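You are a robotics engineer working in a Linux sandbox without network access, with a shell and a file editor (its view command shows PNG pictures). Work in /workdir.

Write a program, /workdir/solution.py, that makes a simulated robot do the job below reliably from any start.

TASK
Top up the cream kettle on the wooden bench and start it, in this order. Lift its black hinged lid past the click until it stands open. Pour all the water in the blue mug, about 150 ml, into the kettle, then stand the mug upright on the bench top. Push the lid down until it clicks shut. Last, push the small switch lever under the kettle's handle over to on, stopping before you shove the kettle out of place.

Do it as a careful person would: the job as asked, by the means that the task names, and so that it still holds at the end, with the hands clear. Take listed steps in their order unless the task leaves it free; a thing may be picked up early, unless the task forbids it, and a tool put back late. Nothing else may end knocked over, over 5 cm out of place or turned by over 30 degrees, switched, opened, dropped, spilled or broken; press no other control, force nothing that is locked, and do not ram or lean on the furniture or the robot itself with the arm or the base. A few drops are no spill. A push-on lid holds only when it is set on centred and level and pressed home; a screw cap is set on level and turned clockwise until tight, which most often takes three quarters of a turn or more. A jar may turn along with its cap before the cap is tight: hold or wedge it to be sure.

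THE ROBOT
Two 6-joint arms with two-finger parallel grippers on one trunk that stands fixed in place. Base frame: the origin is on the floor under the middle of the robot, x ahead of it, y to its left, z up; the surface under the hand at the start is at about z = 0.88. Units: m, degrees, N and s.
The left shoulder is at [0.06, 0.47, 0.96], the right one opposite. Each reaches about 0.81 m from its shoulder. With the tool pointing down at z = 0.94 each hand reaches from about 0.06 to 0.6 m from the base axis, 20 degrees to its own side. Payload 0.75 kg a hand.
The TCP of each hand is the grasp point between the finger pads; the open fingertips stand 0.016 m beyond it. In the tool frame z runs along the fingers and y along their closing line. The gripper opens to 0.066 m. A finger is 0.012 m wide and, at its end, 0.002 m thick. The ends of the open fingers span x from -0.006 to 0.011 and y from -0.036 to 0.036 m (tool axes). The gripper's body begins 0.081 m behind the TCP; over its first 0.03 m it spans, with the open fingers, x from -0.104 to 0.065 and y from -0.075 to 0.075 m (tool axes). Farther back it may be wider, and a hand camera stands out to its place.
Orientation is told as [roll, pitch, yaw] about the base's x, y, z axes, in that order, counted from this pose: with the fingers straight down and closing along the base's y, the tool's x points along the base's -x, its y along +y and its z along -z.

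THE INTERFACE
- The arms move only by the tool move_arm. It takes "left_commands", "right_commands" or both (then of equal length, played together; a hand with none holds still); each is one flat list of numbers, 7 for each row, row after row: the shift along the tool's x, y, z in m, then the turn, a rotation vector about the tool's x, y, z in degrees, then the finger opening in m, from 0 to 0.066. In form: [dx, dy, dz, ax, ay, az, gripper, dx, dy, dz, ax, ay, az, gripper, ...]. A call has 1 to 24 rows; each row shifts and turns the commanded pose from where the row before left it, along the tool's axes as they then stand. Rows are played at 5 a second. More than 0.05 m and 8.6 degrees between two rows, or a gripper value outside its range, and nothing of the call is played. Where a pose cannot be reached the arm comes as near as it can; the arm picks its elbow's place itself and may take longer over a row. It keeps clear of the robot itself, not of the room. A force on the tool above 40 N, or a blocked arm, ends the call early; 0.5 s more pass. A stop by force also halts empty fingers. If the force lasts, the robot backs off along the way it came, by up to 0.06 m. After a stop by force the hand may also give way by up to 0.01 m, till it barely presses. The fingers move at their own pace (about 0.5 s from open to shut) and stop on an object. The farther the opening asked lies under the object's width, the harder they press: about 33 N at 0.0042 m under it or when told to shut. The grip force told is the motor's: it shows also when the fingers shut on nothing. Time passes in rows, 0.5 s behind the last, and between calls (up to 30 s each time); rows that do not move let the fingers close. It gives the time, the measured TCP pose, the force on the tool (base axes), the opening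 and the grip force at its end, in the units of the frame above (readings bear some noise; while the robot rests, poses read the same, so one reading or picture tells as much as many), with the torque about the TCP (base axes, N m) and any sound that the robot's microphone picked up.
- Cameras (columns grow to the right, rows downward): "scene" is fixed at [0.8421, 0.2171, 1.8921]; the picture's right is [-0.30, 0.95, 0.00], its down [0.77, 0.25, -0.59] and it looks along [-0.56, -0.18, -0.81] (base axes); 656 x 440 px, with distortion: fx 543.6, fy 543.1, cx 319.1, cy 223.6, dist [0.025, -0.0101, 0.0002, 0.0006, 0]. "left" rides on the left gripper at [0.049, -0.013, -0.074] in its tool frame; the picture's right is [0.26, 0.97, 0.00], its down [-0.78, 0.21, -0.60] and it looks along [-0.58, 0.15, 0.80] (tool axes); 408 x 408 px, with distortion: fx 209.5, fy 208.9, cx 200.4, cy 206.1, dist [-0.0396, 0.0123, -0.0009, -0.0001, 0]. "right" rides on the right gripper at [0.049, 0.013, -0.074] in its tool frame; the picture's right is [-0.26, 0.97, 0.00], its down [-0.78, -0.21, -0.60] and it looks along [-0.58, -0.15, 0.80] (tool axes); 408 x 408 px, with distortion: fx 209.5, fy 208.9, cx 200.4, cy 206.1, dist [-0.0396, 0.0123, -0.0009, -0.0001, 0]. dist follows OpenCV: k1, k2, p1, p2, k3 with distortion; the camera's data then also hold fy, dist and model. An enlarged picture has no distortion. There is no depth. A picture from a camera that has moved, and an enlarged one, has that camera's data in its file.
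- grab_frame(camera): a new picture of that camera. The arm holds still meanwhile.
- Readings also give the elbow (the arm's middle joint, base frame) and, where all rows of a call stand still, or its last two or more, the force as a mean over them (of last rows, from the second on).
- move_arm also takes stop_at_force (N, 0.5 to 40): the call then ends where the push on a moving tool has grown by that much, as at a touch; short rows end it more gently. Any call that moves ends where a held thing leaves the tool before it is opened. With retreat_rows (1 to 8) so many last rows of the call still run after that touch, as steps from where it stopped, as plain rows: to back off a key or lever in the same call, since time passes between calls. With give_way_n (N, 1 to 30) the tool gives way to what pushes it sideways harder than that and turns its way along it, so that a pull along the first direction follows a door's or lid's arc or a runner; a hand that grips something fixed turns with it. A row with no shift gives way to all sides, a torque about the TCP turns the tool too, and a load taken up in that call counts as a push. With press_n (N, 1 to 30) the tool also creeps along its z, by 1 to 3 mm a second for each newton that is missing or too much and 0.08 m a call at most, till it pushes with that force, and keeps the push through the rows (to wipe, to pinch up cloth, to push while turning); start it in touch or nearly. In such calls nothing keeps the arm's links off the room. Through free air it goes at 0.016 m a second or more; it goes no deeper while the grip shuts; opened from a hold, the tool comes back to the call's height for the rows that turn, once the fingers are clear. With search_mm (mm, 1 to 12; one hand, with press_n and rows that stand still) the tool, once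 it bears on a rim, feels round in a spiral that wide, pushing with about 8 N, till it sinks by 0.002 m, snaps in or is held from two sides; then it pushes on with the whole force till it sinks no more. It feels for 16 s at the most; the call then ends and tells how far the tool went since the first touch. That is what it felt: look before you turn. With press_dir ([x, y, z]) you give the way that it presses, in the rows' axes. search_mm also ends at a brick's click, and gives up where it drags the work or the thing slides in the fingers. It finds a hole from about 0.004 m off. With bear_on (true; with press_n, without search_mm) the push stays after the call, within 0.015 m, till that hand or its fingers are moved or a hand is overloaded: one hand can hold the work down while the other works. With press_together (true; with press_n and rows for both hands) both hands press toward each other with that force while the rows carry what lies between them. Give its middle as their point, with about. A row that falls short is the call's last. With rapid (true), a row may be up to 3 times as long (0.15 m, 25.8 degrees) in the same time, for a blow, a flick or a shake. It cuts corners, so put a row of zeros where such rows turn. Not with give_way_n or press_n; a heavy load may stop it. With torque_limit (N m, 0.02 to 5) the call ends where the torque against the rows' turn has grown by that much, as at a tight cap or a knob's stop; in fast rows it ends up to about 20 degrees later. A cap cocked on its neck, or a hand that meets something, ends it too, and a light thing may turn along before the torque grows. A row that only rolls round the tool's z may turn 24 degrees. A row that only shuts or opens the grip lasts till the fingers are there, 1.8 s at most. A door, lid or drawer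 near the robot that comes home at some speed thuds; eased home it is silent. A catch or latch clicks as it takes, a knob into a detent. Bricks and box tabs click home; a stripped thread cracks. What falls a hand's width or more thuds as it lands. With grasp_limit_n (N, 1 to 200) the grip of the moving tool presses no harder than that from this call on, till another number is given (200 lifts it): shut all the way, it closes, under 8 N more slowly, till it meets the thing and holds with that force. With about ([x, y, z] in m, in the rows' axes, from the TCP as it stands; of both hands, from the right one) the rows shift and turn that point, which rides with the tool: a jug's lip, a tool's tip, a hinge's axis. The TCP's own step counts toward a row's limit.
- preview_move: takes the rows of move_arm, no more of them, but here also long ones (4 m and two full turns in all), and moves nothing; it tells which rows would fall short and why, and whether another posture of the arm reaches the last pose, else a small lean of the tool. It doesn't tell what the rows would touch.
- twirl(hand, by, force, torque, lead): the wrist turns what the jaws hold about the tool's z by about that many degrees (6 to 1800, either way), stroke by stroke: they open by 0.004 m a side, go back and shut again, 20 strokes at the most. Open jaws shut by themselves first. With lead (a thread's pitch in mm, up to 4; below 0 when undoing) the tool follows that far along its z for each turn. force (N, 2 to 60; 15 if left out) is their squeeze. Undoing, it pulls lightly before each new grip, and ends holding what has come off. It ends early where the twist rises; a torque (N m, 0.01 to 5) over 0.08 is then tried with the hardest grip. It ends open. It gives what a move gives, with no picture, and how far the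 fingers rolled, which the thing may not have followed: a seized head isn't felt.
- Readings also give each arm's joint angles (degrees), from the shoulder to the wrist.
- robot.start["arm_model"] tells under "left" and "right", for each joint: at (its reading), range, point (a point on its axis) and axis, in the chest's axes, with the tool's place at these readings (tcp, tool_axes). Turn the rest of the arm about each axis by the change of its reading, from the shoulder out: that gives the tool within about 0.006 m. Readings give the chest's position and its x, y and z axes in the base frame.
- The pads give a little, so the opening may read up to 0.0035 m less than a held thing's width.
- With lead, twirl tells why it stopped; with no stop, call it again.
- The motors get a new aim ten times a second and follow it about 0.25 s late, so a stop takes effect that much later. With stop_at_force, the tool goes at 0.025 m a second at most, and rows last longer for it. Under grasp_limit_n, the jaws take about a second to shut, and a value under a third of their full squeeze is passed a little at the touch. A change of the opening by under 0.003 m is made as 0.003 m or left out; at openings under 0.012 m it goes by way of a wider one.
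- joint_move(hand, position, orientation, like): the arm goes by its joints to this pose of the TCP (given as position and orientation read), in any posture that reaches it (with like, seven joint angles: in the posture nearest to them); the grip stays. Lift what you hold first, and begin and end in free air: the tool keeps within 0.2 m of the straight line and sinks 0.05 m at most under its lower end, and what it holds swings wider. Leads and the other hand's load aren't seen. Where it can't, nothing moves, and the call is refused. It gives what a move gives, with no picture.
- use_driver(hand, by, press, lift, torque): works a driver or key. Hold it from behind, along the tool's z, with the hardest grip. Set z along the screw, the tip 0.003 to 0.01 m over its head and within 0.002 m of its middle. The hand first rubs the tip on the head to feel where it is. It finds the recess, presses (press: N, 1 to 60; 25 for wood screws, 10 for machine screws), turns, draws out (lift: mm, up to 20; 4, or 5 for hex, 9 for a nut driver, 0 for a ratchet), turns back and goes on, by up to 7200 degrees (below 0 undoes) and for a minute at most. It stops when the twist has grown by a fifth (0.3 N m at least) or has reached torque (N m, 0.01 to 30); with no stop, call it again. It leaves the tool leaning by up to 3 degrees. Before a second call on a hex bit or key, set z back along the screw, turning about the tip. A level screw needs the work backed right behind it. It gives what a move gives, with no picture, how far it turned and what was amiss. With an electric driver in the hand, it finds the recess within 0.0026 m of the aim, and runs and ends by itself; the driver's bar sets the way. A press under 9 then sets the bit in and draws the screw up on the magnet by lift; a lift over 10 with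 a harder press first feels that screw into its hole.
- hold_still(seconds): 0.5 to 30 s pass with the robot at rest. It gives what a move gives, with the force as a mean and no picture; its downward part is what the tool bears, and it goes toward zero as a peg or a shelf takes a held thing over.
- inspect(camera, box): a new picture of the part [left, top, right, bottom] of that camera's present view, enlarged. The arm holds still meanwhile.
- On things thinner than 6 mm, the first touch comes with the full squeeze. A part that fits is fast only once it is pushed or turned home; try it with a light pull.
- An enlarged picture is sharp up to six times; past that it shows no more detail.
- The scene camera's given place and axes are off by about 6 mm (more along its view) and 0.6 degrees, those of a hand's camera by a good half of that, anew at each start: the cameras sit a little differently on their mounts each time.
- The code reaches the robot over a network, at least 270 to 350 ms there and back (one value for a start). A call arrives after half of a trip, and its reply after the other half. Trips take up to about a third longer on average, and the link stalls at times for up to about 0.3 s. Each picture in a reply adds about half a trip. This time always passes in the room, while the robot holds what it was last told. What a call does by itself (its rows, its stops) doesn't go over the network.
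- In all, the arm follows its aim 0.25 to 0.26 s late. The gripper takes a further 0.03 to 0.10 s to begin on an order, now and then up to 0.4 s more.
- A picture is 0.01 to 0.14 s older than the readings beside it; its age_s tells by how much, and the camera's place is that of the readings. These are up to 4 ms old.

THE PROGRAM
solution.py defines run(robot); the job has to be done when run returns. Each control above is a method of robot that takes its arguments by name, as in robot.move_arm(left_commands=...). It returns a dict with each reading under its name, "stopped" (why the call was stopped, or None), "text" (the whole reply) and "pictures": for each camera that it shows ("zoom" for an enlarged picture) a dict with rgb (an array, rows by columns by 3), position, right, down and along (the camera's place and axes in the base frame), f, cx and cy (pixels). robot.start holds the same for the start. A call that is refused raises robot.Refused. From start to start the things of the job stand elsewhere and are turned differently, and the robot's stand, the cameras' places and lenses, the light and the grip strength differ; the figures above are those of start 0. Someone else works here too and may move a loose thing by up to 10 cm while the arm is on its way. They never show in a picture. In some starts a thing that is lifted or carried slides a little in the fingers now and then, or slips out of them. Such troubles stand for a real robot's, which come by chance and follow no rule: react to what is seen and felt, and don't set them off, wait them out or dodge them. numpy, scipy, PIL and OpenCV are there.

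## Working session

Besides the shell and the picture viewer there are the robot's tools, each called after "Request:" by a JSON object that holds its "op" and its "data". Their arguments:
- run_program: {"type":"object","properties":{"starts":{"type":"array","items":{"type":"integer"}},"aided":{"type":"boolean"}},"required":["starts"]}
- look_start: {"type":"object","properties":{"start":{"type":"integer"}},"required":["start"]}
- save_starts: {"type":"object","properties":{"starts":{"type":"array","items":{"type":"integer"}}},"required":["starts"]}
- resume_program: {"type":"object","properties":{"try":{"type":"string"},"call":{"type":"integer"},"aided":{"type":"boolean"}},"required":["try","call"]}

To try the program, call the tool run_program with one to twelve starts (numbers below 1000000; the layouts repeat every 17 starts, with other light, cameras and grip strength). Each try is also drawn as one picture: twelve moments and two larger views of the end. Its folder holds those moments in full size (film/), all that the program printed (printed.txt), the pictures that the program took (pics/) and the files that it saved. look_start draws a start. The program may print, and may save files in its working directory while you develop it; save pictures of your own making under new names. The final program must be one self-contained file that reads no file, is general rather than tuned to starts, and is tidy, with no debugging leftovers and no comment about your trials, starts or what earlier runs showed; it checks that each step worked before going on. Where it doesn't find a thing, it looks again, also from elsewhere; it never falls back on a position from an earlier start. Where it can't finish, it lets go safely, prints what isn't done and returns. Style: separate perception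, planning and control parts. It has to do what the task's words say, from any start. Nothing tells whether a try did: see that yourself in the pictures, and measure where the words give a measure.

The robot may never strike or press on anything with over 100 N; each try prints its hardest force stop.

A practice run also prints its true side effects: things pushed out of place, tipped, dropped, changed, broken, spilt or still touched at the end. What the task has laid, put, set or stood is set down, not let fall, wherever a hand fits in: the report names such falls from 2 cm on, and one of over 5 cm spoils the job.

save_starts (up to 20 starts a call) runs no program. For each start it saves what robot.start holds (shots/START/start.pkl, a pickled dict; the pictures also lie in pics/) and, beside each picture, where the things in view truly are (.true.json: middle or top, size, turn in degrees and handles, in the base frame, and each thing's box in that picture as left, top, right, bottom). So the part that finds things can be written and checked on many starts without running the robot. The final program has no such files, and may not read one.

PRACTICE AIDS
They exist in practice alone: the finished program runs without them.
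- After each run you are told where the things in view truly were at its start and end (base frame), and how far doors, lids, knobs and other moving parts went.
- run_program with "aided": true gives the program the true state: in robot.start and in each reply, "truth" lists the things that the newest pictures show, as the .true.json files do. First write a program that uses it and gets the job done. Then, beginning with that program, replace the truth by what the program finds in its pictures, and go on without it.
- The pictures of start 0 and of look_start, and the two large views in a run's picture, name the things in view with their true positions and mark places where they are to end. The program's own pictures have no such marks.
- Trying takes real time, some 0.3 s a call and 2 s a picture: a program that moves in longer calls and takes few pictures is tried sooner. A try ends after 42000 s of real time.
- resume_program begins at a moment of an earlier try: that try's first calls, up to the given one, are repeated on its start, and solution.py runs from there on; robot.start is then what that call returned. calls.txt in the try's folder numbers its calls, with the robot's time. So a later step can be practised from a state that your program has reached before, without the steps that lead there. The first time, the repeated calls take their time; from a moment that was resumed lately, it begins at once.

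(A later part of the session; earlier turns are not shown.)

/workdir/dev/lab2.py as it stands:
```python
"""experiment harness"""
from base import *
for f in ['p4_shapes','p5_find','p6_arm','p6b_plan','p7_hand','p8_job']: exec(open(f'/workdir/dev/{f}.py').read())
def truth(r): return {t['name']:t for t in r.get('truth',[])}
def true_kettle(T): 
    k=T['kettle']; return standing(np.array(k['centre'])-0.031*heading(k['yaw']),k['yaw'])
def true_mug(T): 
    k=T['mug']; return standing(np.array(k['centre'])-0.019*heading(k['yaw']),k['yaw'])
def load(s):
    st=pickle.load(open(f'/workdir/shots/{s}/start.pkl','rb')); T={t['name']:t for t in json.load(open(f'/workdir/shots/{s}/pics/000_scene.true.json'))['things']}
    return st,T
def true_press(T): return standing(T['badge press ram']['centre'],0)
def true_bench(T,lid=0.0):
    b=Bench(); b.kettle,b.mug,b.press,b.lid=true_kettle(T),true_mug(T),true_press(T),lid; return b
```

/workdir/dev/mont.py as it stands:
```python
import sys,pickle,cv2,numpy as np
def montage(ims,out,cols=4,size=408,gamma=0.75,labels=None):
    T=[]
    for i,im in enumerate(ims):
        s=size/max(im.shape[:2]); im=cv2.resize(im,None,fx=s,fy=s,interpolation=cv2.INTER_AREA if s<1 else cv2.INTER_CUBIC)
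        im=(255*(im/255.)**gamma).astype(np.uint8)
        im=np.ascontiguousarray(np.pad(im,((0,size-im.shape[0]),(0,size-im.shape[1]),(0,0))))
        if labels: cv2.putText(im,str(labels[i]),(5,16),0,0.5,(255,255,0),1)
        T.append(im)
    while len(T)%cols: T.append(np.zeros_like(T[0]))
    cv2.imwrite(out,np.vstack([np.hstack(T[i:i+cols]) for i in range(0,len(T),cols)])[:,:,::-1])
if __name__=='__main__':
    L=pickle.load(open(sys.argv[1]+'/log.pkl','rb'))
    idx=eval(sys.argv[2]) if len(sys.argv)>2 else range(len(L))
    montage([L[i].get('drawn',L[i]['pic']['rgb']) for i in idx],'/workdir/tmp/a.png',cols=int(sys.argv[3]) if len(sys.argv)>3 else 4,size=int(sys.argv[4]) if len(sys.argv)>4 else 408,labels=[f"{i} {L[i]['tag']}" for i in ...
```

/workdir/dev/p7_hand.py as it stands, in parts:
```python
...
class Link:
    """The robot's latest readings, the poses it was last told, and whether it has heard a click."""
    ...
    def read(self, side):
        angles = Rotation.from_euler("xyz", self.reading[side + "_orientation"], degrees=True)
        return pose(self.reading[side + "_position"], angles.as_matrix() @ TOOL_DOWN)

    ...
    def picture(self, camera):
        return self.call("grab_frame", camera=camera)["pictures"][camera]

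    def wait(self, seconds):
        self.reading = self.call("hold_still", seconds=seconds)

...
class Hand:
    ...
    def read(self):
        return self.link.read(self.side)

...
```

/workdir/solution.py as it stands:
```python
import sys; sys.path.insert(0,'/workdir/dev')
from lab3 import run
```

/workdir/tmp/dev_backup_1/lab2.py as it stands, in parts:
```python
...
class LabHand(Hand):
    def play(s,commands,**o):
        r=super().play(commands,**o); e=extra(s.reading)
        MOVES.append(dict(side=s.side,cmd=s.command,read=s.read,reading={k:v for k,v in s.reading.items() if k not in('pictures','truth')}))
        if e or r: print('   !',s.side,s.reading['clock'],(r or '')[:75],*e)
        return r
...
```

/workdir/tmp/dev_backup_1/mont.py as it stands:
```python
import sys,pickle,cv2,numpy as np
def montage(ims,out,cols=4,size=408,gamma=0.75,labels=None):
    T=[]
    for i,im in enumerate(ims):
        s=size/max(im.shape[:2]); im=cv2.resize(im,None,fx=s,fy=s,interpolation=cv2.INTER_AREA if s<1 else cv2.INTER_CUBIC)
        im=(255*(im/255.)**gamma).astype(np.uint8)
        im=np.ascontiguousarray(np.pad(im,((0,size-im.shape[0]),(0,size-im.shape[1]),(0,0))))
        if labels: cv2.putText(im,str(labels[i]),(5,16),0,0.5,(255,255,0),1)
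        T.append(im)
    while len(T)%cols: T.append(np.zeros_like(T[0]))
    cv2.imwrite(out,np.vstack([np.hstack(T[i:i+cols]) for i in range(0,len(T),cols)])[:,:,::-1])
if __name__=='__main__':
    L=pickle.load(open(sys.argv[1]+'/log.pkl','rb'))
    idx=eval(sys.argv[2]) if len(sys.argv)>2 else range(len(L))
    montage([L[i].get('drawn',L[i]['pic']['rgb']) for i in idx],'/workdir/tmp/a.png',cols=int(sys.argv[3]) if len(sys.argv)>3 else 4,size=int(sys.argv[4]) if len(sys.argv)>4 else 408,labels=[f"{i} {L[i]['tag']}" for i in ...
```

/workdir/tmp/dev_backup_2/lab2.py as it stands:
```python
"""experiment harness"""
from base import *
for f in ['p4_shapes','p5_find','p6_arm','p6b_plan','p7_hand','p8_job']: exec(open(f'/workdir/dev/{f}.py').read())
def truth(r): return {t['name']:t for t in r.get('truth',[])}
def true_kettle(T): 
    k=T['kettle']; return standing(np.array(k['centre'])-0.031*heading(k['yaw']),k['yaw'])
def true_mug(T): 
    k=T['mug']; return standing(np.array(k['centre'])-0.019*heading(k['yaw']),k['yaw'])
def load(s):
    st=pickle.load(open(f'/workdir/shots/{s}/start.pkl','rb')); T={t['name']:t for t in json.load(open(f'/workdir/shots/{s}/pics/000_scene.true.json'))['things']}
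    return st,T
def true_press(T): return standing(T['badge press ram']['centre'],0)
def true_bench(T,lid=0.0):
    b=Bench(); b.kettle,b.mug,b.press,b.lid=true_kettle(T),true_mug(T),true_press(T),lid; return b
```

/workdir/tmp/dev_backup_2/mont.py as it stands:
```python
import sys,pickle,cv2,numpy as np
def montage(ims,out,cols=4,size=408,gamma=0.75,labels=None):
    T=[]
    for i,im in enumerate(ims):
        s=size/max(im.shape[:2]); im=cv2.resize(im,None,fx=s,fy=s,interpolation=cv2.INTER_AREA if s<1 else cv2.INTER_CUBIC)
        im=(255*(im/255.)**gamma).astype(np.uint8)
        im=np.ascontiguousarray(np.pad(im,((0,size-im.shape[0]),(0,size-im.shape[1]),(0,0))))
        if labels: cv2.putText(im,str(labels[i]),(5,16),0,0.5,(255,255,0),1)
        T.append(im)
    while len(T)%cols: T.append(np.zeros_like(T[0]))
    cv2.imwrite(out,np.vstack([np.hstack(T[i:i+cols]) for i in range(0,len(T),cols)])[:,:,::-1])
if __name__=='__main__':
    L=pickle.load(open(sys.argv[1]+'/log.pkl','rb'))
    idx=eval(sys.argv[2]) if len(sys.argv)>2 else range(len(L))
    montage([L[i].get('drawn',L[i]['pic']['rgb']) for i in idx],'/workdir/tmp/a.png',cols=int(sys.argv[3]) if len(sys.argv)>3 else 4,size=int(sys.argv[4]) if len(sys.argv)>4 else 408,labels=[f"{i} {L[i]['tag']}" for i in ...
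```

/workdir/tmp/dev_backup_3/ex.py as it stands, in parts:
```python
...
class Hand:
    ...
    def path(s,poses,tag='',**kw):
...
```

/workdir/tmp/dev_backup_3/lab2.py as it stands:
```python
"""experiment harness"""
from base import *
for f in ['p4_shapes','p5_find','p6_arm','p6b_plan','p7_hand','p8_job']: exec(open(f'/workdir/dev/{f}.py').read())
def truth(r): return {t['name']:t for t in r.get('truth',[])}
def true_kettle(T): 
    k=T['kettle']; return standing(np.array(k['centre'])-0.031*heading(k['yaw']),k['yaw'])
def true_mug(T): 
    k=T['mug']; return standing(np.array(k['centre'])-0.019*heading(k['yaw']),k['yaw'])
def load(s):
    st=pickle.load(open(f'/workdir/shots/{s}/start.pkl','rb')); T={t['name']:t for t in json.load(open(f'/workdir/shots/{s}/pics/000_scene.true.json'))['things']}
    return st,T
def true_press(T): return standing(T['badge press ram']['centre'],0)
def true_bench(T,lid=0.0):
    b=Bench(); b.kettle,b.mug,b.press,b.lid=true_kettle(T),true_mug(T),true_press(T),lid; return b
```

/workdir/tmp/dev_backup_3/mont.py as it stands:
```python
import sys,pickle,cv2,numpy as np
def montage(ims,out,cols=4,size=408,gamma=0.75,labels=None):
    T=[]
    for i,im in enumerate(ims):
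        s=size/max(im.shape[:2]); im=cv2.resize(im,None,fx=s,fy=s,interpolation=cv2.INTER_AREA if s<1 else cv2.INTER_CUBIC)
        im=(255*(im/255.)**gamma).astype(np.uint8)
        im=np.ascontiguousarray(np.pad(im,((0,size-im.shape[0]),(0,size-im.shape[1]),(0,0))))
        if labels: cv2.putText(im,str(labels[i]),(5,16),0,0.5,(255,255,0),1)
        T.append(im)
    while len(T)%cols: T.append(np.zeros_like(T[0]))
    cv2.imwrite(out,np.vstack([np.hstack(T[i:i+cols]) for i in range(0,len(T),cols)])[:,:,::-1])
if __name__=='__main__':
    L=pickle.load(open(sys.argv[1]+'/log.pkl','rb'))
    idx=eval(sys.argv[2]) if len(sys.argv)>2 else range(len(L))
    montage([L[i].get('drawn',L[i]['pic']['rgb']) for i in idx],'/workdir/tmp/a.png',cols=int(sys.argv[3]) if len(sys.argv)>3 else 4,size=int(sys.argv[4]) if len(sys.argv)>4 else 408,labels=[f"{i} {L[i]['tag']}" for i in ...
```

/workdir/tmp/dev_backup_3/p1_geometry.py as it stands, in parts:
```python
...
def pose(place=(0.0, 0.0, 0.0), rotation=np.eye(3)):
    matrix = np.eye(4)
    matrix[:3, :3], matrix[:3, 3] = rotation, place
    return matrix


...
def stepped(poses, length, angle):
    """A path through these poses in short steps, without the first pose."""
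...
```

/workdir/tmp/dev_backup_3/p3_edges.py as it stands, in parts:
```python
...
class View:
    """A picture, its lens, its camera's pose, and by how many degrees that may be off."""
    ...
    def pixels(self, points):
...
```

View /workdir/tmp/a.png

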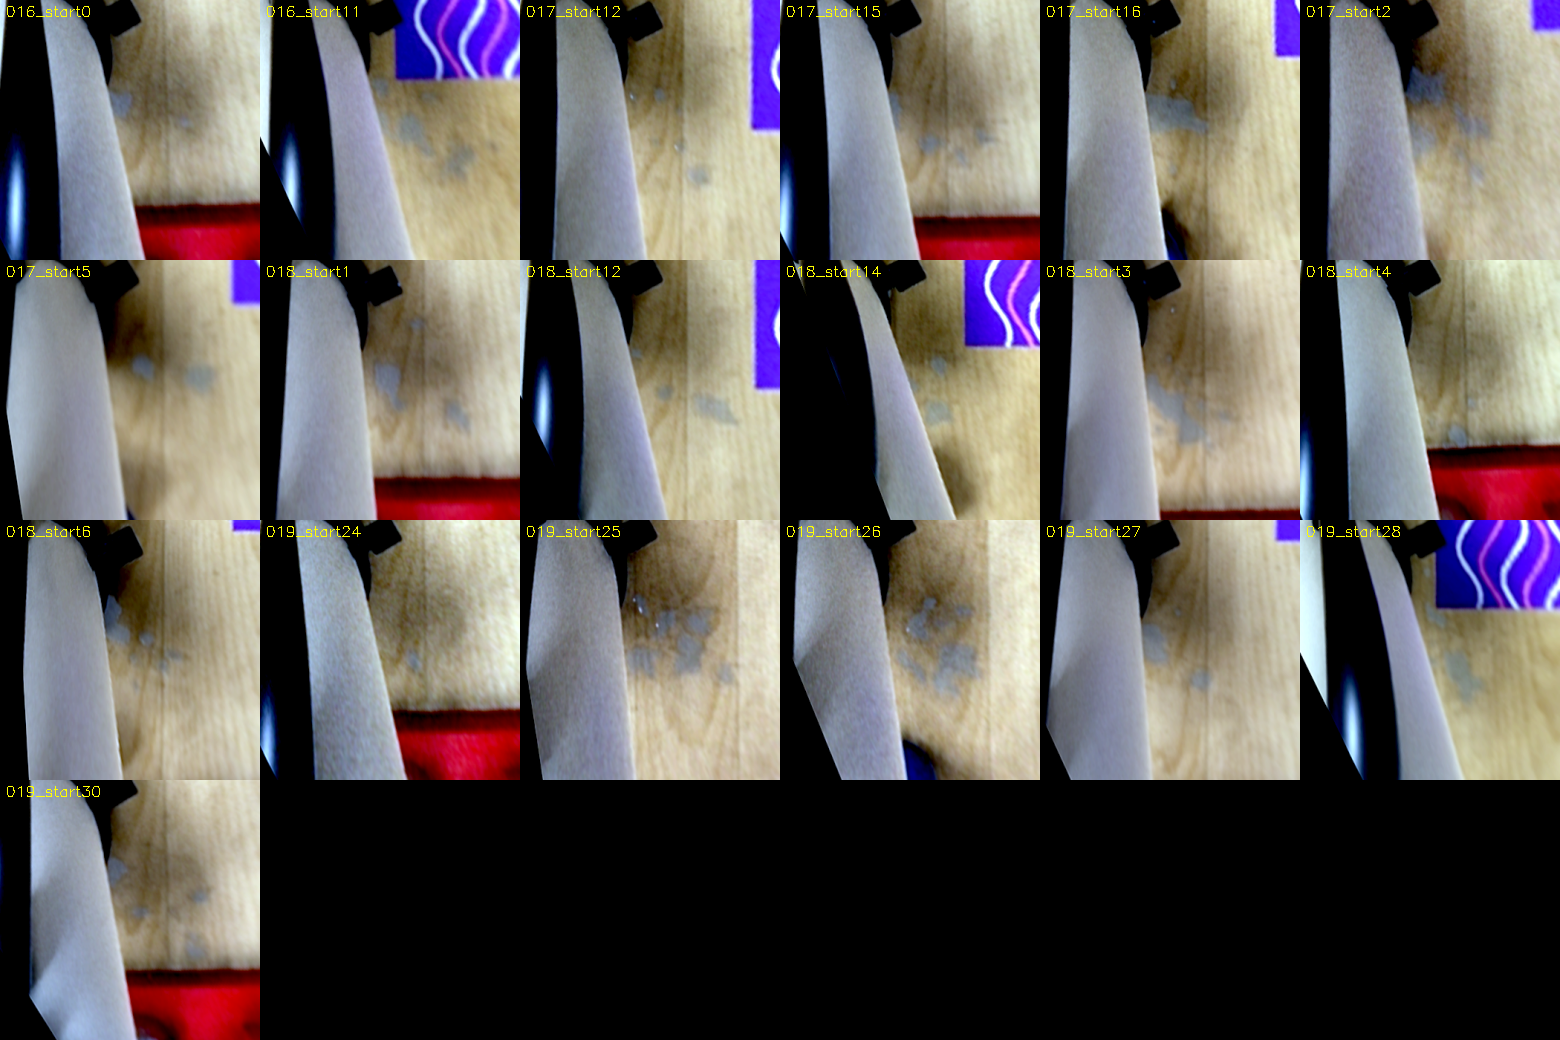

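```bash
cd /workdir; python3 - <<'E'
import pickle
L=pickle.load(open('runs/019_start26/log.pkl','rb'))
print(L[17]['truth'].get('mug'),L[13]['truth'].get('kettle'),sep='\n')
E
ls runs/019_start26/film runs/019_start25/film; grep -E " pour " runs/019_start26/trace.txt | cut -c1-100; sed -n '1,3p' runs/019_start26/calls.txt | cut -c1-200; grep -n -E " (8[0-9]|9[0-9])\.[0-9]" runs/019_start26/calls.txt | cut -c1-120; cat dev/exp_pour.py | head -50
```

```text
{'name': 'mug', 'centre': [0.477, -0.056, 1.156], 'size': [0.116, 0.078, 0.095], 'yaw': 23.0, 'tilt': 61, 'foot_top_z': [1.072, 1.24], 'handles': [[0.509, -0.036, 1.195]]}
{'name': 'kettle', 'centre': [0.405, 0.031, 0.994], 'size': [0.219, 0.156, 0.196], 'yaw': 89.0, 'tilt': 0, 'foot_top_z': [0.896, 1.092], 'handles': [[0.407, 0.125, 1.009]]}
runs/019_start25/film:
00_0s.png
01_16s.png
02_34s.png
03_46s.png
04_61s.png
05_78s.png
06_97s.png
07_120s.png
08_137s.png
09_156s.png
10_177s.png
11_203s.png

runs/019_start26/film:
00_0s.png
01_16s.png
02_34s.png
03_50s.png
04_63s.png
05_85s.png
06_102s.png
07_123s.png
08_142s.png
09_162s.png
10_186s.png
11_214s.png
13 84.5 pour l sup 0.74 280 shift 2.3 0.3 
14 84.5 pour held 0.92 36 dip 44 depth 15.2 ahead 8.9 roll 0.4 tilt 23/23 err [-0.4  0.3 -2.6] g 0.0
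15 89.5 pour held 0.90 31 dip 44 depth 15.1 ahead 7.3 roll -3.1 tilt 38/38 err [ 0.2  0.2 -1.6] g 0.
16 92.8 pour held 0.82 27 dip 44 depth 15.0 ahead 6.5 roll -5.0 tilt 49/49 err [ 0.6  1.2 -2.4] g 0.
17 95.8 pour held 0.83 27 dip 44 depth 14.8 ahead 6.4 roll -5.3 tilt 61/61 err [ 0.9  0.7 -2.3] g 0.
18 99.1 pour held 0.83 27 dip 44 depth 14.6 ahead 6.2 roll -5.5 tilt 73/73 err [ 0.6  1.1 -3.1] g 0.
19 102.3 pour held 0.89 29 dip 44 depth 14.6 ahead 6.0 roll -6.0 tilt 87/87 err [ 0.5  1.  -3.2] g 0
20 109.8 pour held 0.77 30 dip 48 depth 13.8 ahead 5.8 roll -5.4 tilt 110/109 err [ 1.5  2.8 -2.2] g
1 5.4 s move_arm
2 8.9 s move_arm
3 9.3 s grab_frame
49:49 84.5 s move_arm
50:50 84.9 s grab_frame
51:51 85.6 s grab_frame
52:52 89.5 s move_arm
53:53 89.9 s grab_frame
54:54 92.8 s move_arm
55:55 93.2 s grab_frame
56:56 95.8 s move_arm
57:57 96.2 s grab_frame
58:58 99.1 s move_arm
59:59 99.4 s grab_frame
import sys; sys.path.insert(0,'/workdir/dev')
from lab2 import *
def run(robot):
    try: go(robot)
    finally: save()
def state(robot,K,tag,P=None):
    T=scene(robot,carry(K,[0,0,0.24]) if P is None else P,0.2,tag); k=T.get('mug',{}); print('  truth',tag,{a:b for a,b in k.items() if a not in('name','box','size','handles')},T.get('kettle lid',{}).get('now')); return T
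def go(robot):
    T=truth(robot.start); K=true_kettle(T); M=true_mug(T); P=true_press(T)
    R=LabHand(robot,'right'); L=LabHand(robot,'left')
    RR=pose([0.26,-0.33,1.19],aim(30,55)); LR=pose([0.26,0.25,1.19],aim(-45,45))
    R.move(RR); L.move(LR)
    for back,up in ((0.08,0.06),(0.025,0.02)):
        R.settle(rim_hold(R.arm,K,up,back)); R.sight(kettle_outline,K,'r')
    R.opening=0.0; R.settle(rim_hold(R.arm,K,0.006)); G=rim_hold(R.arm,K,-0.006); R.move(G,step=0.004); R.move(G,push=-8*Z); R.say('press',G,K)
    G=knob_hold(L.arm,K,0)
    for back,up in ((0.09,0.045),(0.025,0.008)):
        L.settle(pose(up*Z)@G@pose(-back*Z)); L.sight(kettle_outline,K,'l')
    L.opening=0.04; L.settle(G); L.grip(0.0); G=L.tool; up=K[:3,:3]@unit([0.25,0,1])
    for F in np.arange(1,14,1.5):
        s=L.move(pose(0.003*up)@G,push=F*up); L.say(f'lift {F}',G,K)
        if apart(L.tool,G)[0]>0.008: break
    L.move(*[knob_hold(L.arm,K,a) for a in range(20,81,10)],step=0.008,angle=3)
    L.grip(0.045); L.move(knob_hold(L.arm,K,80)@pose(-0.06*Z),LR)
    R.move(rim_hold(R.arm,K,0.02),rim_hold(R.arm,K,0.06,0.08)); R.opening=WIDE
    pts=obstacles(K,82,P); o=plan_pinch(R.arm,M,K,pts); G=o[4]; print(o[:4],o[5:])
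    b=heading(azimuth(G[:3,2]))
    for back,up in ((0.05,0.11),(0.0,0.045)):
        R.settle(pose(up*Z-back*b)@G); R.sight(mug_outline,M,'m')
    R.opening=0.03; R.settle(pose(0.03*Z)@G); R.settle(G,step=0.01); R.say('at',G); R.grip(0.0); R.say('pinch',G)
    held=inv(R.tool)@M
    def inhand(tag):
        v=R.view(tag); f=fit_shape(v,mug_outline,v.tool@held,v.tool[:3,3],(5,5,5,.003,.003,.003),12); LOG[-1]['drawn']=draw(v,seen_outline(v,mug_outline,f.pose))
        h=inv(v.tool)@f.pose; print('inhand',tag,round(f.support,2),f.count,'turn',turn_vector((inv(held)@h)[:3,:3]).round(1),'top',((carry(inv(held)@h,MUG_HEIGHT*Z)-MUG_HEIGHT*Z)*1000).round(1),'tilt',np.degrees(np.arccos(f.pose[2,2])).round(1),'g',R.width); return h
    inhand('pinched'); state(robot,K,'pinched',M[:3,3]+0.1*Z)
    R.weight=4.0; U=pose(0.05*Z)@G; R.move(U,step=0.008); R.say('up',U); R.settle(U); R.say('up',U); print(R.trim)
    held=inhand('lifted'); state(robot,K,'lifted',M[:3,3]+0.1*Z)
    pl=plan_pouring(R.arm,K,pts,held); path=pour_path(K,held,pl.lip_angle,pl.direction); print(pl)
    H=pose(0.15*Z)@G; R.move(H,path[0],step=0.012,angle=3); R.settle(path[0]); inhand('p0'); R.sight(partial(kettle_outline,lid=82),K,'k',use=False)
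    for i,p in enumerate(path[1:]):
        R.move(p,step=0.006,angle=2); R.say(f'pour {POUR_STAGES[i+1][0]}',p)
        if i in (1,3,5,6): inhand(f'p{i+1}'); state(robot,K,f'p{i+1}')
        if i in (3,4): R.weight-=0.7
    robot.hold_still(seconds=1.5)
    R.move(*path[::-1][1:],step=0.012,angle=5); held=inhand('back'); D=M@inv(held)
    R.move(pose(0.15*Z)@D,step=0.015); R.settle(pose(0.02*Z)@D); R.say('over',pose(0.02*Z)@D); held=inhand('over'); state(robot,K,'over',M[:3,3]+0.1*Z); D=M@inv(held)
    R.move(pose(-0.004*Z)@D,step=0.004); R.say('down',D); R.weight=0; R.move(pose(-0.004*Z)@D); R.say('down',D); state(robot,K,'down',M[:3,3]+0.1*Z)
    R.grip(0.03); R.move(pose(0.05*Z)@D,step=0.01); R.opening=WIDE; R.move(pose(0.12*Z-0.05*b)@D); R.sight(mug_outline,M,'end',use=False)
```

```bash
cd /workdir; cat > dev/exp_drip.py <<'E'
import sys; sys.path.insert(0,'/workdir/dev')
from lab2 import *
CFG=json.load(open('/workdir/tmp/drip.json'))
def run(robot):
    M=pickle.load(open(f'/workdir/runs/{CFG["run"]}/moves.pkl','rb')); L=pickle.load(open(f'/workdir/runs/{CFG["run"]}/log.pkl','rb'))
    P=[m for m in M if m['where']=='pour' and m['side']=='right']; now=robot.start['clock']
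    i=max(k for k,m in enumerate(P) if m['reading']['clock']<=now+0.01); C=[m['cmd'] for m in P[i:]]
    C=C[:1+next(k for k in range(1,len(C)) if np.allclose(C[k],C[k-1]))-1]
    link=Link(robot); link.commands['right']=C[0]; K=L[0]['kettle']; sc=View(L[0]['pic']); sc.camera=L[0]['camera']; ims=[];lab=[]
    def zoom(tag,c=(0.06,-0.06,0.15),r=75):
        u,v=sc.pixels(K[:3,3]+c); z=robot.inspect(camera='scene',box=[int(u-r),int(v-r),int(u+r),int(v+r)]); ims.append(z['pictures']['zoom']['rgb']); lab.append(f"{tag} {truth(z).get('mug',{}).get('tilt')}")
    print(len(C))
    if CFG['mode']=='watch':
        zoom('0'); path=stepped(C,1,CFG['step'])
        for c in path[:CFG['count']]:
            link.play('right',stepped([link.commands['right'],c],0.006,2.0),0.0); zoom('')
    else:
        link.play('right',stepped(C,CFG['len'],CFG['step']),0.0); link.wait(2.5); zoom('end')
        link.play('right',stepped(C[::-1],0.012,5),0.0); zoom('back',(0.12,-0.1,0),60)
    pickle.dump((ims,lab),open('ims.pkl','wb'))
E
echo '{"run":"019_start26","mode":"watch","step":4.5,"count":11}' > tmp/drip.json
cp solution.py tmp/solution_lab3.py; printf "import sys; sys.path.insert(0,'/workdir/dev')\nfrom exp_drip import run\n" > solution.py
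```

```text
(no output)
```

Request:
{"op": "resume_program", "data": {"try": "019_start26", "call": 55, "aided": true}}

```text
start 26: the program crashed; ended at 94 s after 0 calls; force stops 0; side effects: tea mug tipped; tea mug is still touched; picture: runs/020_start26/film.png
truly, at the start (base frame, m): kettle lid middle [0.403, 0.003, 1.095], turned to -0.0 degrees (shut 0.0, open 82.0); mug middle [0.51, -0.246, 0.927], turned -68.0 degrees; kettle middle [0.404, 0.031, 0.994], turned 90.0 degrees; merchandise bench top [0.615, -0.45, 0.88], turned -90.0 degrees; kettle switch middle [0.501, 0.055, 0.918], turned to -0.0 degrees (shut 0.0, open 14.0); heat press power switch middle [0.406, 0.327, 0.934], turned to -12.0 degrees (shut -12.0, open 12.0); badge blank middle [0.304, -0.58, 0.882], turned -90.0 degrees; badge press ram middle [0.565, -0.4, 1.027], slid to -0.0 (shut 0.0, open 0.078); badge blank middle [0.394, -0.58, 0.882], turned -90.0 degrees; heat press lid middle [0.579, 0.6, 1.217], turned to 55.0 degrees (shut -1.0, open 55.0); badge press lever middle [0.621, -0.4, 1.255], turned to -0.0 degrees (shut 0.0, open 60.0); badge blank middle [0.484, -0.58, 0.882], turned -90.0 degrees
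truly, at the end (base frame, m): kettle lid middle [0.405, 0.053, 1.152], turned to 81.9 degrees (shut 0.0, open 82.0); mug middle [0.47, -0.068, 1.156], turned 10.0 degrees; kettle middle [0.405, 0.031, 0.994], turned 89.0 degrees; merchandise bench top [0.615, -0.45, 0.88], turned -90.0 degrees; kettle switch middle [0.502, 0.054, 0.918], turned to 0.0 degrees (shut 0.0, open 14.0); kettle base middle [0.404, 0.0, 0.891], turned 90.0 degrees; heat press power switch middle [0.406, 0.327, 0.934], turned to -12.0 degrees (shut -12.0, open 12.0); badge press lever middle [0.621, -0.4, 1.255], turned to -0.0 degrees (shut 0.0, open 60.0); badge press ram middle [0.565, -0.4, 1.027], slid to -0.0 (shut 0.0, open 0.078)
truly, parts that move: kettle lid turns from 0 (shut) to 82 (open) degrees: -0 at the start, -0 to 82 on the way, 81.9 at the end; kettle switch turns from 0 (shut) to 14 (open) degrees: -0 at the start, -0 to -0 on the way, 0 at the end; heat press power switch turns from -12 (shut) to 12 (open) degrees: -12 at the start, -12 to -12 on the way, -12 at the end; badge press ram slides from 0 (shut) to 78 (open) mm: -0 at the start, -0 to -0 on the way, -0 at the end; heat press lid turns from -1 (shut) to 55 (open) degrees: 55 at the start, 55 to 55 on the way, 55 at the end; badge press lever turns from 0 (shut) to 60 (open) degrees: -0 at the start, -0 to -0 on the way, -0 at the end
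Traceback (most recent call last):
  File "/workdir/dev/exp_drip.py", line 9, in run
    link=Link(robot); link.commands['right']=C[0]; K=L[0]['kettle']; sc=View(L[0]['pic']); sc.camera=L[0]['camera']; ims=[];lab=[]
                                                     ~~~~^^^^^^^^^^
KeyError: 'kettle'
```

```bash
cd /workdir; sed -i "s/K=L\[0\]\['kettle'\]/K=L[1]['kettle']/" dev/exp_drip.py; cat > dev/showims.py <<'E'
import sys,pickle,glob; sys.path.insert(0,'/workdir/dev')
from mont import montage
ims=[];lab=[]
for p in sys.argv[3:]:
    for d in sorted(glob.glob(f'/workdir/runs/{p}*/ims.pkl')):
        a,b=pickle.load(open(d,'rb')); ims+=a; lab+=[p+' '+x for x in b]
montage(ims,'/workdir/tmp/a.png',cols=int(sys.argv[1]),size=int(sys.argv[2]),labels=lab)
E
```

```text
(no output)
```

Request:
{"op": "resume_program", "data": {"try": "019_start26", "call": 55, "aided": true}}

```text
start 26: the program ran to its end; ended at 115 s after 23 calls; force stops 0; side effects: tea mug tipped; spilled 12 ml or g; tea mug is still touched; something was spilt; tea mug does not stay where it was left; picture: runs/021_start26/film.png
truly, at the start (base frame, m): kettle lid middle [0.403, 0.003, 1.095], turned to -0.0 degrees (shut 0.0, open 82.0); mug middle [0.51, -0.246, 0.927], turned -68.0 degrees; kettle middle [0.404, 0.031, 0.994], turned 90.0 degrees; merchandise bench top [0.615, -0.45, 0.88], turned -90.0 degrees; kettle switch middle [0.501, 0.055, 0.918], turned to -0.0 degrees (shut 0.0, open 14.0); heat press power switch middle [0.406, 0.327, 0.934], turned to -12.0 degrees (shut -12.0, open 12.0); badge blank middle [0.304, -0.58, 0.882], turned -90.0 degrees; badge press ram middle [0.565, -0.4, 1.027], slid to -0.0 (shut 0.0, open 0.078);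 badge blank middle [0.394, -0.58, 0.882], turned -90.0 degrees; heat press lid middle [0.579, 0.6, 1.217], turned to 55.0 degrees (shut -1.0, open 55.0); badge press lever middle [0.621, -0.4, 1.255], turned to -0.0 degrees (shut 0.0, open 60.0); badge blank middle [0.484, -0.58, 0.882], turned -90.0 degrees
truly, at the end (base frame, m): kettle lid middle [0.405, 0.053, 1.152], turned to 81.9 degrees (shut 0.0, open 82.0); mug middle [0.467, -0.027, 1.181], turned 67.0 degrees; kettle middle [0.405, 0.031, 0.994], turned 89.0 degrees; merchandise bench top [0.615, -0.45, 0.88], turned -90.0 degrees; kettle switch middle [0.502, 0.054, 0.918], turned to 0.0 degrees (shut 0.0, open 14.0); kettle base middle [0.404, 0.0, 0.891], turned 90.0 degrees; badge press lever middle [0.621, -0.4, 1.255], turned to -0.0 degrees (shut 0.0, open 60.0); badge press ram middle [0.565, -0.4, 1.027], slid to -0.0 (shut 0.0, open 0.078)
truly, parts that move: kettle lid turns from 0 (shut) to 82 (open) degrees: -0 at the start, -0 to 81.9 on the way, 81.9 at the end; kettle switch turns from 0 (shut) to 14 (open) degrees: -0 at the start, -0 to -0 on the way, 0 at the end; heat press power switch turns from -12 (shut) to 12 (open) degrees: -12 at the start, -12 to -12 on the way, -12 at the end; badge press ram slides from 0 (shut) to 78 (open) mm: -0 at the start, -0 to -0 on the way, -0 at the end; heat press lid turns from -1 (shut) to 55 (open) degrees: 55 at the start, 55 to 55 on the way, 55 at the end; badge press lever turns from 0 (shut) to 60 (open) degrees: -0 at the start, -0 to -0 on the way, -0 at the end
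5
```

```bash
cd /workdir; python3 dev/showims.py 4 380 021
```

```text
(no output)
```

View /workdir/tmp/a.png

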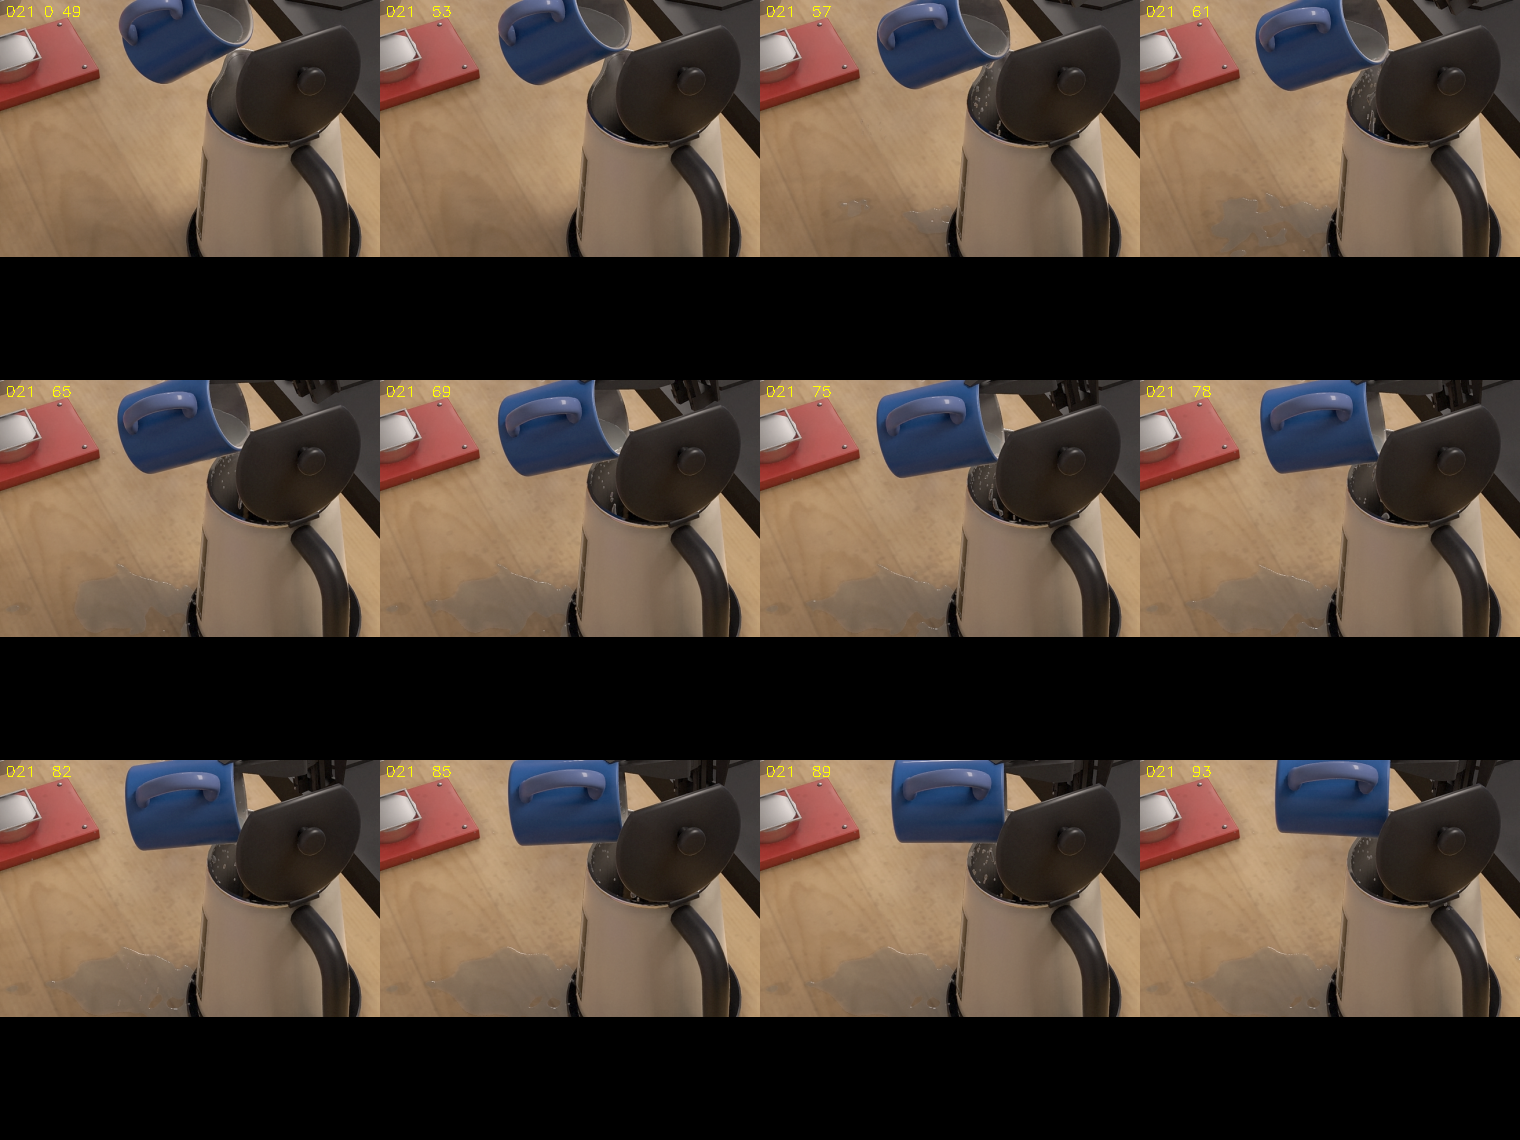

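```bash
cd /workdir; python3 - <<'E'
s=open('dev/exp_drip.py').read(); a=s.index("    else:\n"); 
s=s[:a]+'''    else:
        def bench():
            u,v=sc.pixels(K[:3,3]+(0.13,-0.09,0)); z=robot.inspect(camera='scene',box=[int(u-70),int(v-60),int(u+70),int(v+60)])['pictures']['zoom']; w=View(z); w.camera=sc.camera@inv(View(L[0]['pic']).camera)@w.camera
            xs=np.arange(0.03,0.27,0.001); ys=np.arange(0.03,-0.21,-0.001); P=np.stack([*np.meshgrid(xs,ys),np.zeros((len(ys),len(xs)))],-1)+K[:3,3]
            uv=w.pixels(P).astype(np.float32); return cv2.remap(z['rgb'],uv[...,0],uv[...,1],cv2.INTER_LINEAR)
        a=bench(); C=[pose(np.array(d))@c for c,d in zip(C,CFG.get('shift',[[0,0,0]]*9))]
        if CFG['mode']=='staged':
            for c in C[1:]: link.play('right',stepped([link.commands['right'],c],0.006,2.0),0.0); link.picture('right')
        else:
            link.play('right',[C[0]],0.0)
            path=sum([stepped(p,0.04,s) for p,s in zip(zip(C,C[1:]),CFG['step'])],[]); print('rows',len(path)); link.play('right',path,0.0)
        link.wait(2.5); zoom('end')
        link.play('right',stepped(C[::-1],0.012,5),0.0); b=bench()
        f=lambda im:(lambda g:g[...,2]/g[...,0])(cv2.GaussianBlur(im.astype(np.float32)+5,(0,0),1.5)); d=f(b)-f(a); wood=(f(a)<0.75)&(a[...,0]>70); d-=np.median(d[wood]); wet=(d>0.035)&wood
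        print('wet cm2',wet.sum()/100); o=b.copy(); o[cv2.morphologyEx(wet.astype(np.uint8),cv2.MORPH_GRADIENT,np.ones((2,2)))>0]=(0,0,255); ims.append(o); lab.append(str(CFG.get('step')))
    pickle.dump((ims,lab),open('ims.pkl','wb'))
'''
open('dev/exp_drip.py','w').write(s)
E
echo '{"run":"019_start26","mode":"staged"}' > tmp/drip.json
```

```text
(no output)
```

Request:
{"op": "resume_program", "data": {"try": "019_start26", "call": 55, "aided": true}}

```text
start 26: the program ran to its end; ended at 115 s after 13 calls; force stops 0; side effects: tea mug tipped; tea mug is still touched; picture: runs/022_start26/film.png
truly, at the start (base frame, m): kettle lid middle [0.403, 0.003, 1.095], turned to -0.0 degrees (shut 0.0, open 82.0); mug middle [0.51, -0.246, 0.927], turned -68.0 degrees; kettle middle [0.404, 0.031, 0.994], turned 90.0 degrees; merchandise bench top [0.615, -0.45, 0.88], turned -90.0 degrees; kettle switch middle [0.501, 0.055, 0.918], turned to -0.0 degrees (shut 0.0, open 14.0); heat press power switch middle [0.406, 0.327, 0.934], turned to -12.0 degrees (shut -12.0, open 12.0); badge blank middle [0.304, -0.58, 0.882], turned -90.0 degrees; badge press ram middle [0.565, -0.4, 1.027], slid to -0.0 (shut 0.0, open 0.078); badge blank middle [0.394, -0.58, 0.882], turned -90.0 degrees; heat press lid middle [0.579, 0.6, 1.217], turned to 55.0 degrees (shut -1.0, open 55.0); badge press lever middle [0.621, -0.4, 1.255], turned to -0.0 degrees (shut 0.0, open 60.0); badge blank middle [0.484, -0.58, 0.882], turned -90.0 degrees
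truly, at the end (base frame, m): kettle lid middle [0.405, 0.053, 1.152], turned to 81.9 degrees (shut 0.0, open 82.0); mug middle [0.472, -0.058, 1.137], turned 12.0 degrees; kettle middle [0.405, 0.031, 0.994], turned 89.0 degrees; merchandise bench top [0.615, -0.45, 0.88], turned -90.0 degrees; kettle switch middle [0.502, 0.054, 0.918], turned to 0.0 degrees (shut 0.0, open 14.0); kettle base middle [0.404, 0.0, 0.891], turned 90.0 degrees; badge press lever middle [0.621, -0.4, 1.255], turned to -0.0 degrees (shut 0.0, open 60.0); badge press ram middle [0.565, -0.4, 1.027], slid to -0.0 (shut 0.0, open 0.078)
truly, parts that move: kettle lid turns from 0 (shut) to 82 (open) degrees: -0 at the start, -0 to 81.9 on the way, 81.9 at the end; kettle switch turns from 0 (shut) to 14 (open) degrees: -0 at the start, -0 to -0 on the way, 0 at the end; heat press power switch turns from -12 (shut) to 12 (open) degrees: -12 at the start, -12 to -12 on the way, -12 at the end; badge press ram slides from 0 (shut) to 78 (open) mm: -0 at the start, -0 to -0 on the way, -0 at the end; heat press lid turns from -1 (shut) to 55 (open) degrees: 55 at the start, 55 to 55 on the way, 55 at the end; badge press lever turns from 0 (shut) to 60 (open) degrees: -0 at the start, -0 to -0 on the way, -0 at the end
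5
wet cm2 57.87
```

```bash
cd /workdir; echo '{"run":"019_start26","mode":"go","step":[4.5,4.5,4.5,4.5]}' > tmp/drip.json
```

```text
(no output)
```

Request:
{"op": "resume_program", "data": {"try": "019_start26", "call": 55, "aided": true}}

```text
start 26: the program ran to its end; ended at 107 s after 7 calls; force stops 0; side effects: tea mug tipped; tea mug is still touched; picture: runs/023_start26/film.png
truly, at the start (base frame, m): kettle lid middle [0.403, 0.003, 1.095], turned to -0.0 degrees (shut 0.0, open 82.0); mug middle [0.51, -0.246, 0.927], turned -68.0 degrees; kettle middle [0.404, 0.031, 0.994], turned 90.0 degrees; merchandise bench top [0.615, -0.45, 0.88], turned -90.0 degrees; kettle switch middle [0.501, 0.055, 0.918], turned to -0.0 degrees (shut 0.0, open 14.0); heat press power switch middle [0.406, 0.327, 0.934], turned to -12.0 degrees (shut -12.0, open 12.0); badge blank middle [0.304, -0.58, 0.882], turned -90.0 degrees; badge press ram middle [0.565, -0.4, 1.027], slid to -0.0 (shut 0.0, open 0.078); badge blank middle [0.394, -0.58, 0.882], turned -90.0 degrees; heat press lid middle [0.579, 0.6, 1.217], turned to 55.0 degrees (shut -1.0, open 55.0); badge press lever middle [0.621, -0.4, 1.255], turned to -0.0 degrees (shut 0.0, open 60.0); badge blank middle [0.484, -0.58, 0.882], turned -90.0 degrees
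truly, at the end (base frame, m): kettle lid middle [0.405, 0.053, 1.152], turned to 81.9 degrees (shut 0.0, open 82.0); mug middle [0.472, -0.057, 1.138], turned 12.0 degrees; kettle middle [0.405, 0.031, 0.994], turned 89.0 degrees; merchandise bench top [0.615, -0.45, 0.88], turned -90.0 degrees; kettle switch middle [0.502, 0.054, 0.918], turned to 0.0 degrees (shut 0.0, open 14.0); kettle base middle [0.404, 0.0, 0.891], turned 90.0 degrees; badge press lever middle [0.621, -0.4, 1.255], turned to -0.0 degrees (shut 0.0, open 60.0); badge press ram middle [0.565, -0.4, 1.027], slid to -0.0 (shut 0.0, open 0.078)
truly, parts that move: kettle lid turns from 0 (shut) to 82 (open) degrees: -0 at the start, -0 to 81.9 on the way, 81.9 at the end; kettle switch turns from 0 (shut) to 14 (open) degrees: -0 at the start, -0 to -0 on the way, 0 at the end; heat press power switch turns from -12 (shut) to 12 (open) degrees: -12 at the start, -12 to -12 on the way, -12 at the end; badge press ram slides from 0 (shut) to 78 (open) mm: -0 at the start, -0 to -0 on the way, -0 at the end; heat press lid turns from -1 (shut) to 55 (open) degrees: 55 at the start, 55 to 55 on the way, 55 at the end; badge press lever turns from 0 (shut) to 60 (open) degrees: -0 at the start, -0 to -0 on the way, -0 at the end
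5
rows 15
wet cm2 0.0
```

```bash
cd /workdir; echo '{"run":"019_start26","mode":"go","step":[7.9,7.9,5,5]}' > tmp/drip.json
```

```text
(no output)
```

Request:
{"op": "resume_program", "data": {"try": "019_start26", "call": 55, "aided": true}}

```text
start 26: the program ran to its end; ended at 107 s after 7 calls; force stops 0; side effects: tea mug tipped; tea mug is still touched; picture: runs/024_start26/film.png
truly, at the start (base frame, m): kettle lid middle [0.403, 0.003, 1.095], turned to -0.0 degrees (shut 0.0, open 82.0); mug middle [0.51, -0.246, 0.927], turned -68.0 degrees; kettle middle [0.404, 0.031, 0.994], turned 90.0 degrees; merchandise bench top [0.615, -0.45, 0.88], turned -90.0 degrees; kettle switch middle [0.501, 0.055, 0.918], turned to -0.0 degrees (shut 0.0, open 14.0); heat press power switch middle [0.406, 0.327, 0.934], turned to -12.0 degrees (shut -12.0, open 12.0); badge blank middle [0.304, -0.58, 0.882], turned -90.0 degrees; badge press ram middle [0.565, -0.4, 1.027], slid to -0.0 (shut 0.0, open 0.078); badge blank middle [0.394, -0.58, 0.882], turned -90.0 degrees; heat press lid middle [0.579, 0.6, 1.217], turned to 55.0 degrees (shut -1.0, open 55.0); badge press lever middle [0.621, -0.4, 1.255], turned to -0.0 degrees (shut 0.0, open 60.0); badge blank middle [0.484, -0.58, 0.882], turned -90.0 degrees
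truly, at the end (base frame, m): kettle lid middle [0.405, 0.053, 1.152], turned to 81.9 degrees (shut 0.0, open 82.0); mug middle [0.472, -0.058, 1.139], turned 12.0 degrees; kettle middle [0.405, 0.031, 0.994], turned 89.0 degrees; merchandise bench top [0.615, -0.45, 0.88], turned -90.0 degrees; kettle switch middle [0.502, 0.054, 0.918], turned to 0.0 degrees (shut 0.0, open 14.0); kettle base middle [0.404, 0.0, 0.891], turned 90.0 degrees; badge press lever middle [0.621, -0.4, 1.255], turned to -0.0 degrees (shut 0.0, open 60.0); badge press ram middle [0.565, -0.4, 1.027], slid to -0.0 (shut 0.0, open 0.078)
truly, parts that move: kettle lid turns from 0 (shut) to 82 (open) degrees: -0 at the start, -0 to 81.9 on the way, 81.9 at the end; kettle switch turns from 0 (shut) to 14 (open) degrees: -0 at the start, -0 to -0 on the way, 0 at the end; heat press power switch turns from -12 (shut) to 12 (open) degrees: -12 at the start, -12 to -12 on the way, -12 at the end; badge press ram slides from 0 (shut) to 78 (open) mm: -0 at the start, -0 to -0 on the way, -0 at the end; heat press lid turns from -1 (shut) to 55 (open) degrees: 55 at the start, 55 to 55 on the way, 55 at the end; badge press lever turns from 0 (shut) to 60 (open) degrees: -0 at the start, -0 to -0 on the way, -0 at the end
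5
rows 12
wet cm2 0.24
```

```bash
cd /workdir; python3 dev/showims.py 6 250 022 023 024
```

```text
(no output)
```

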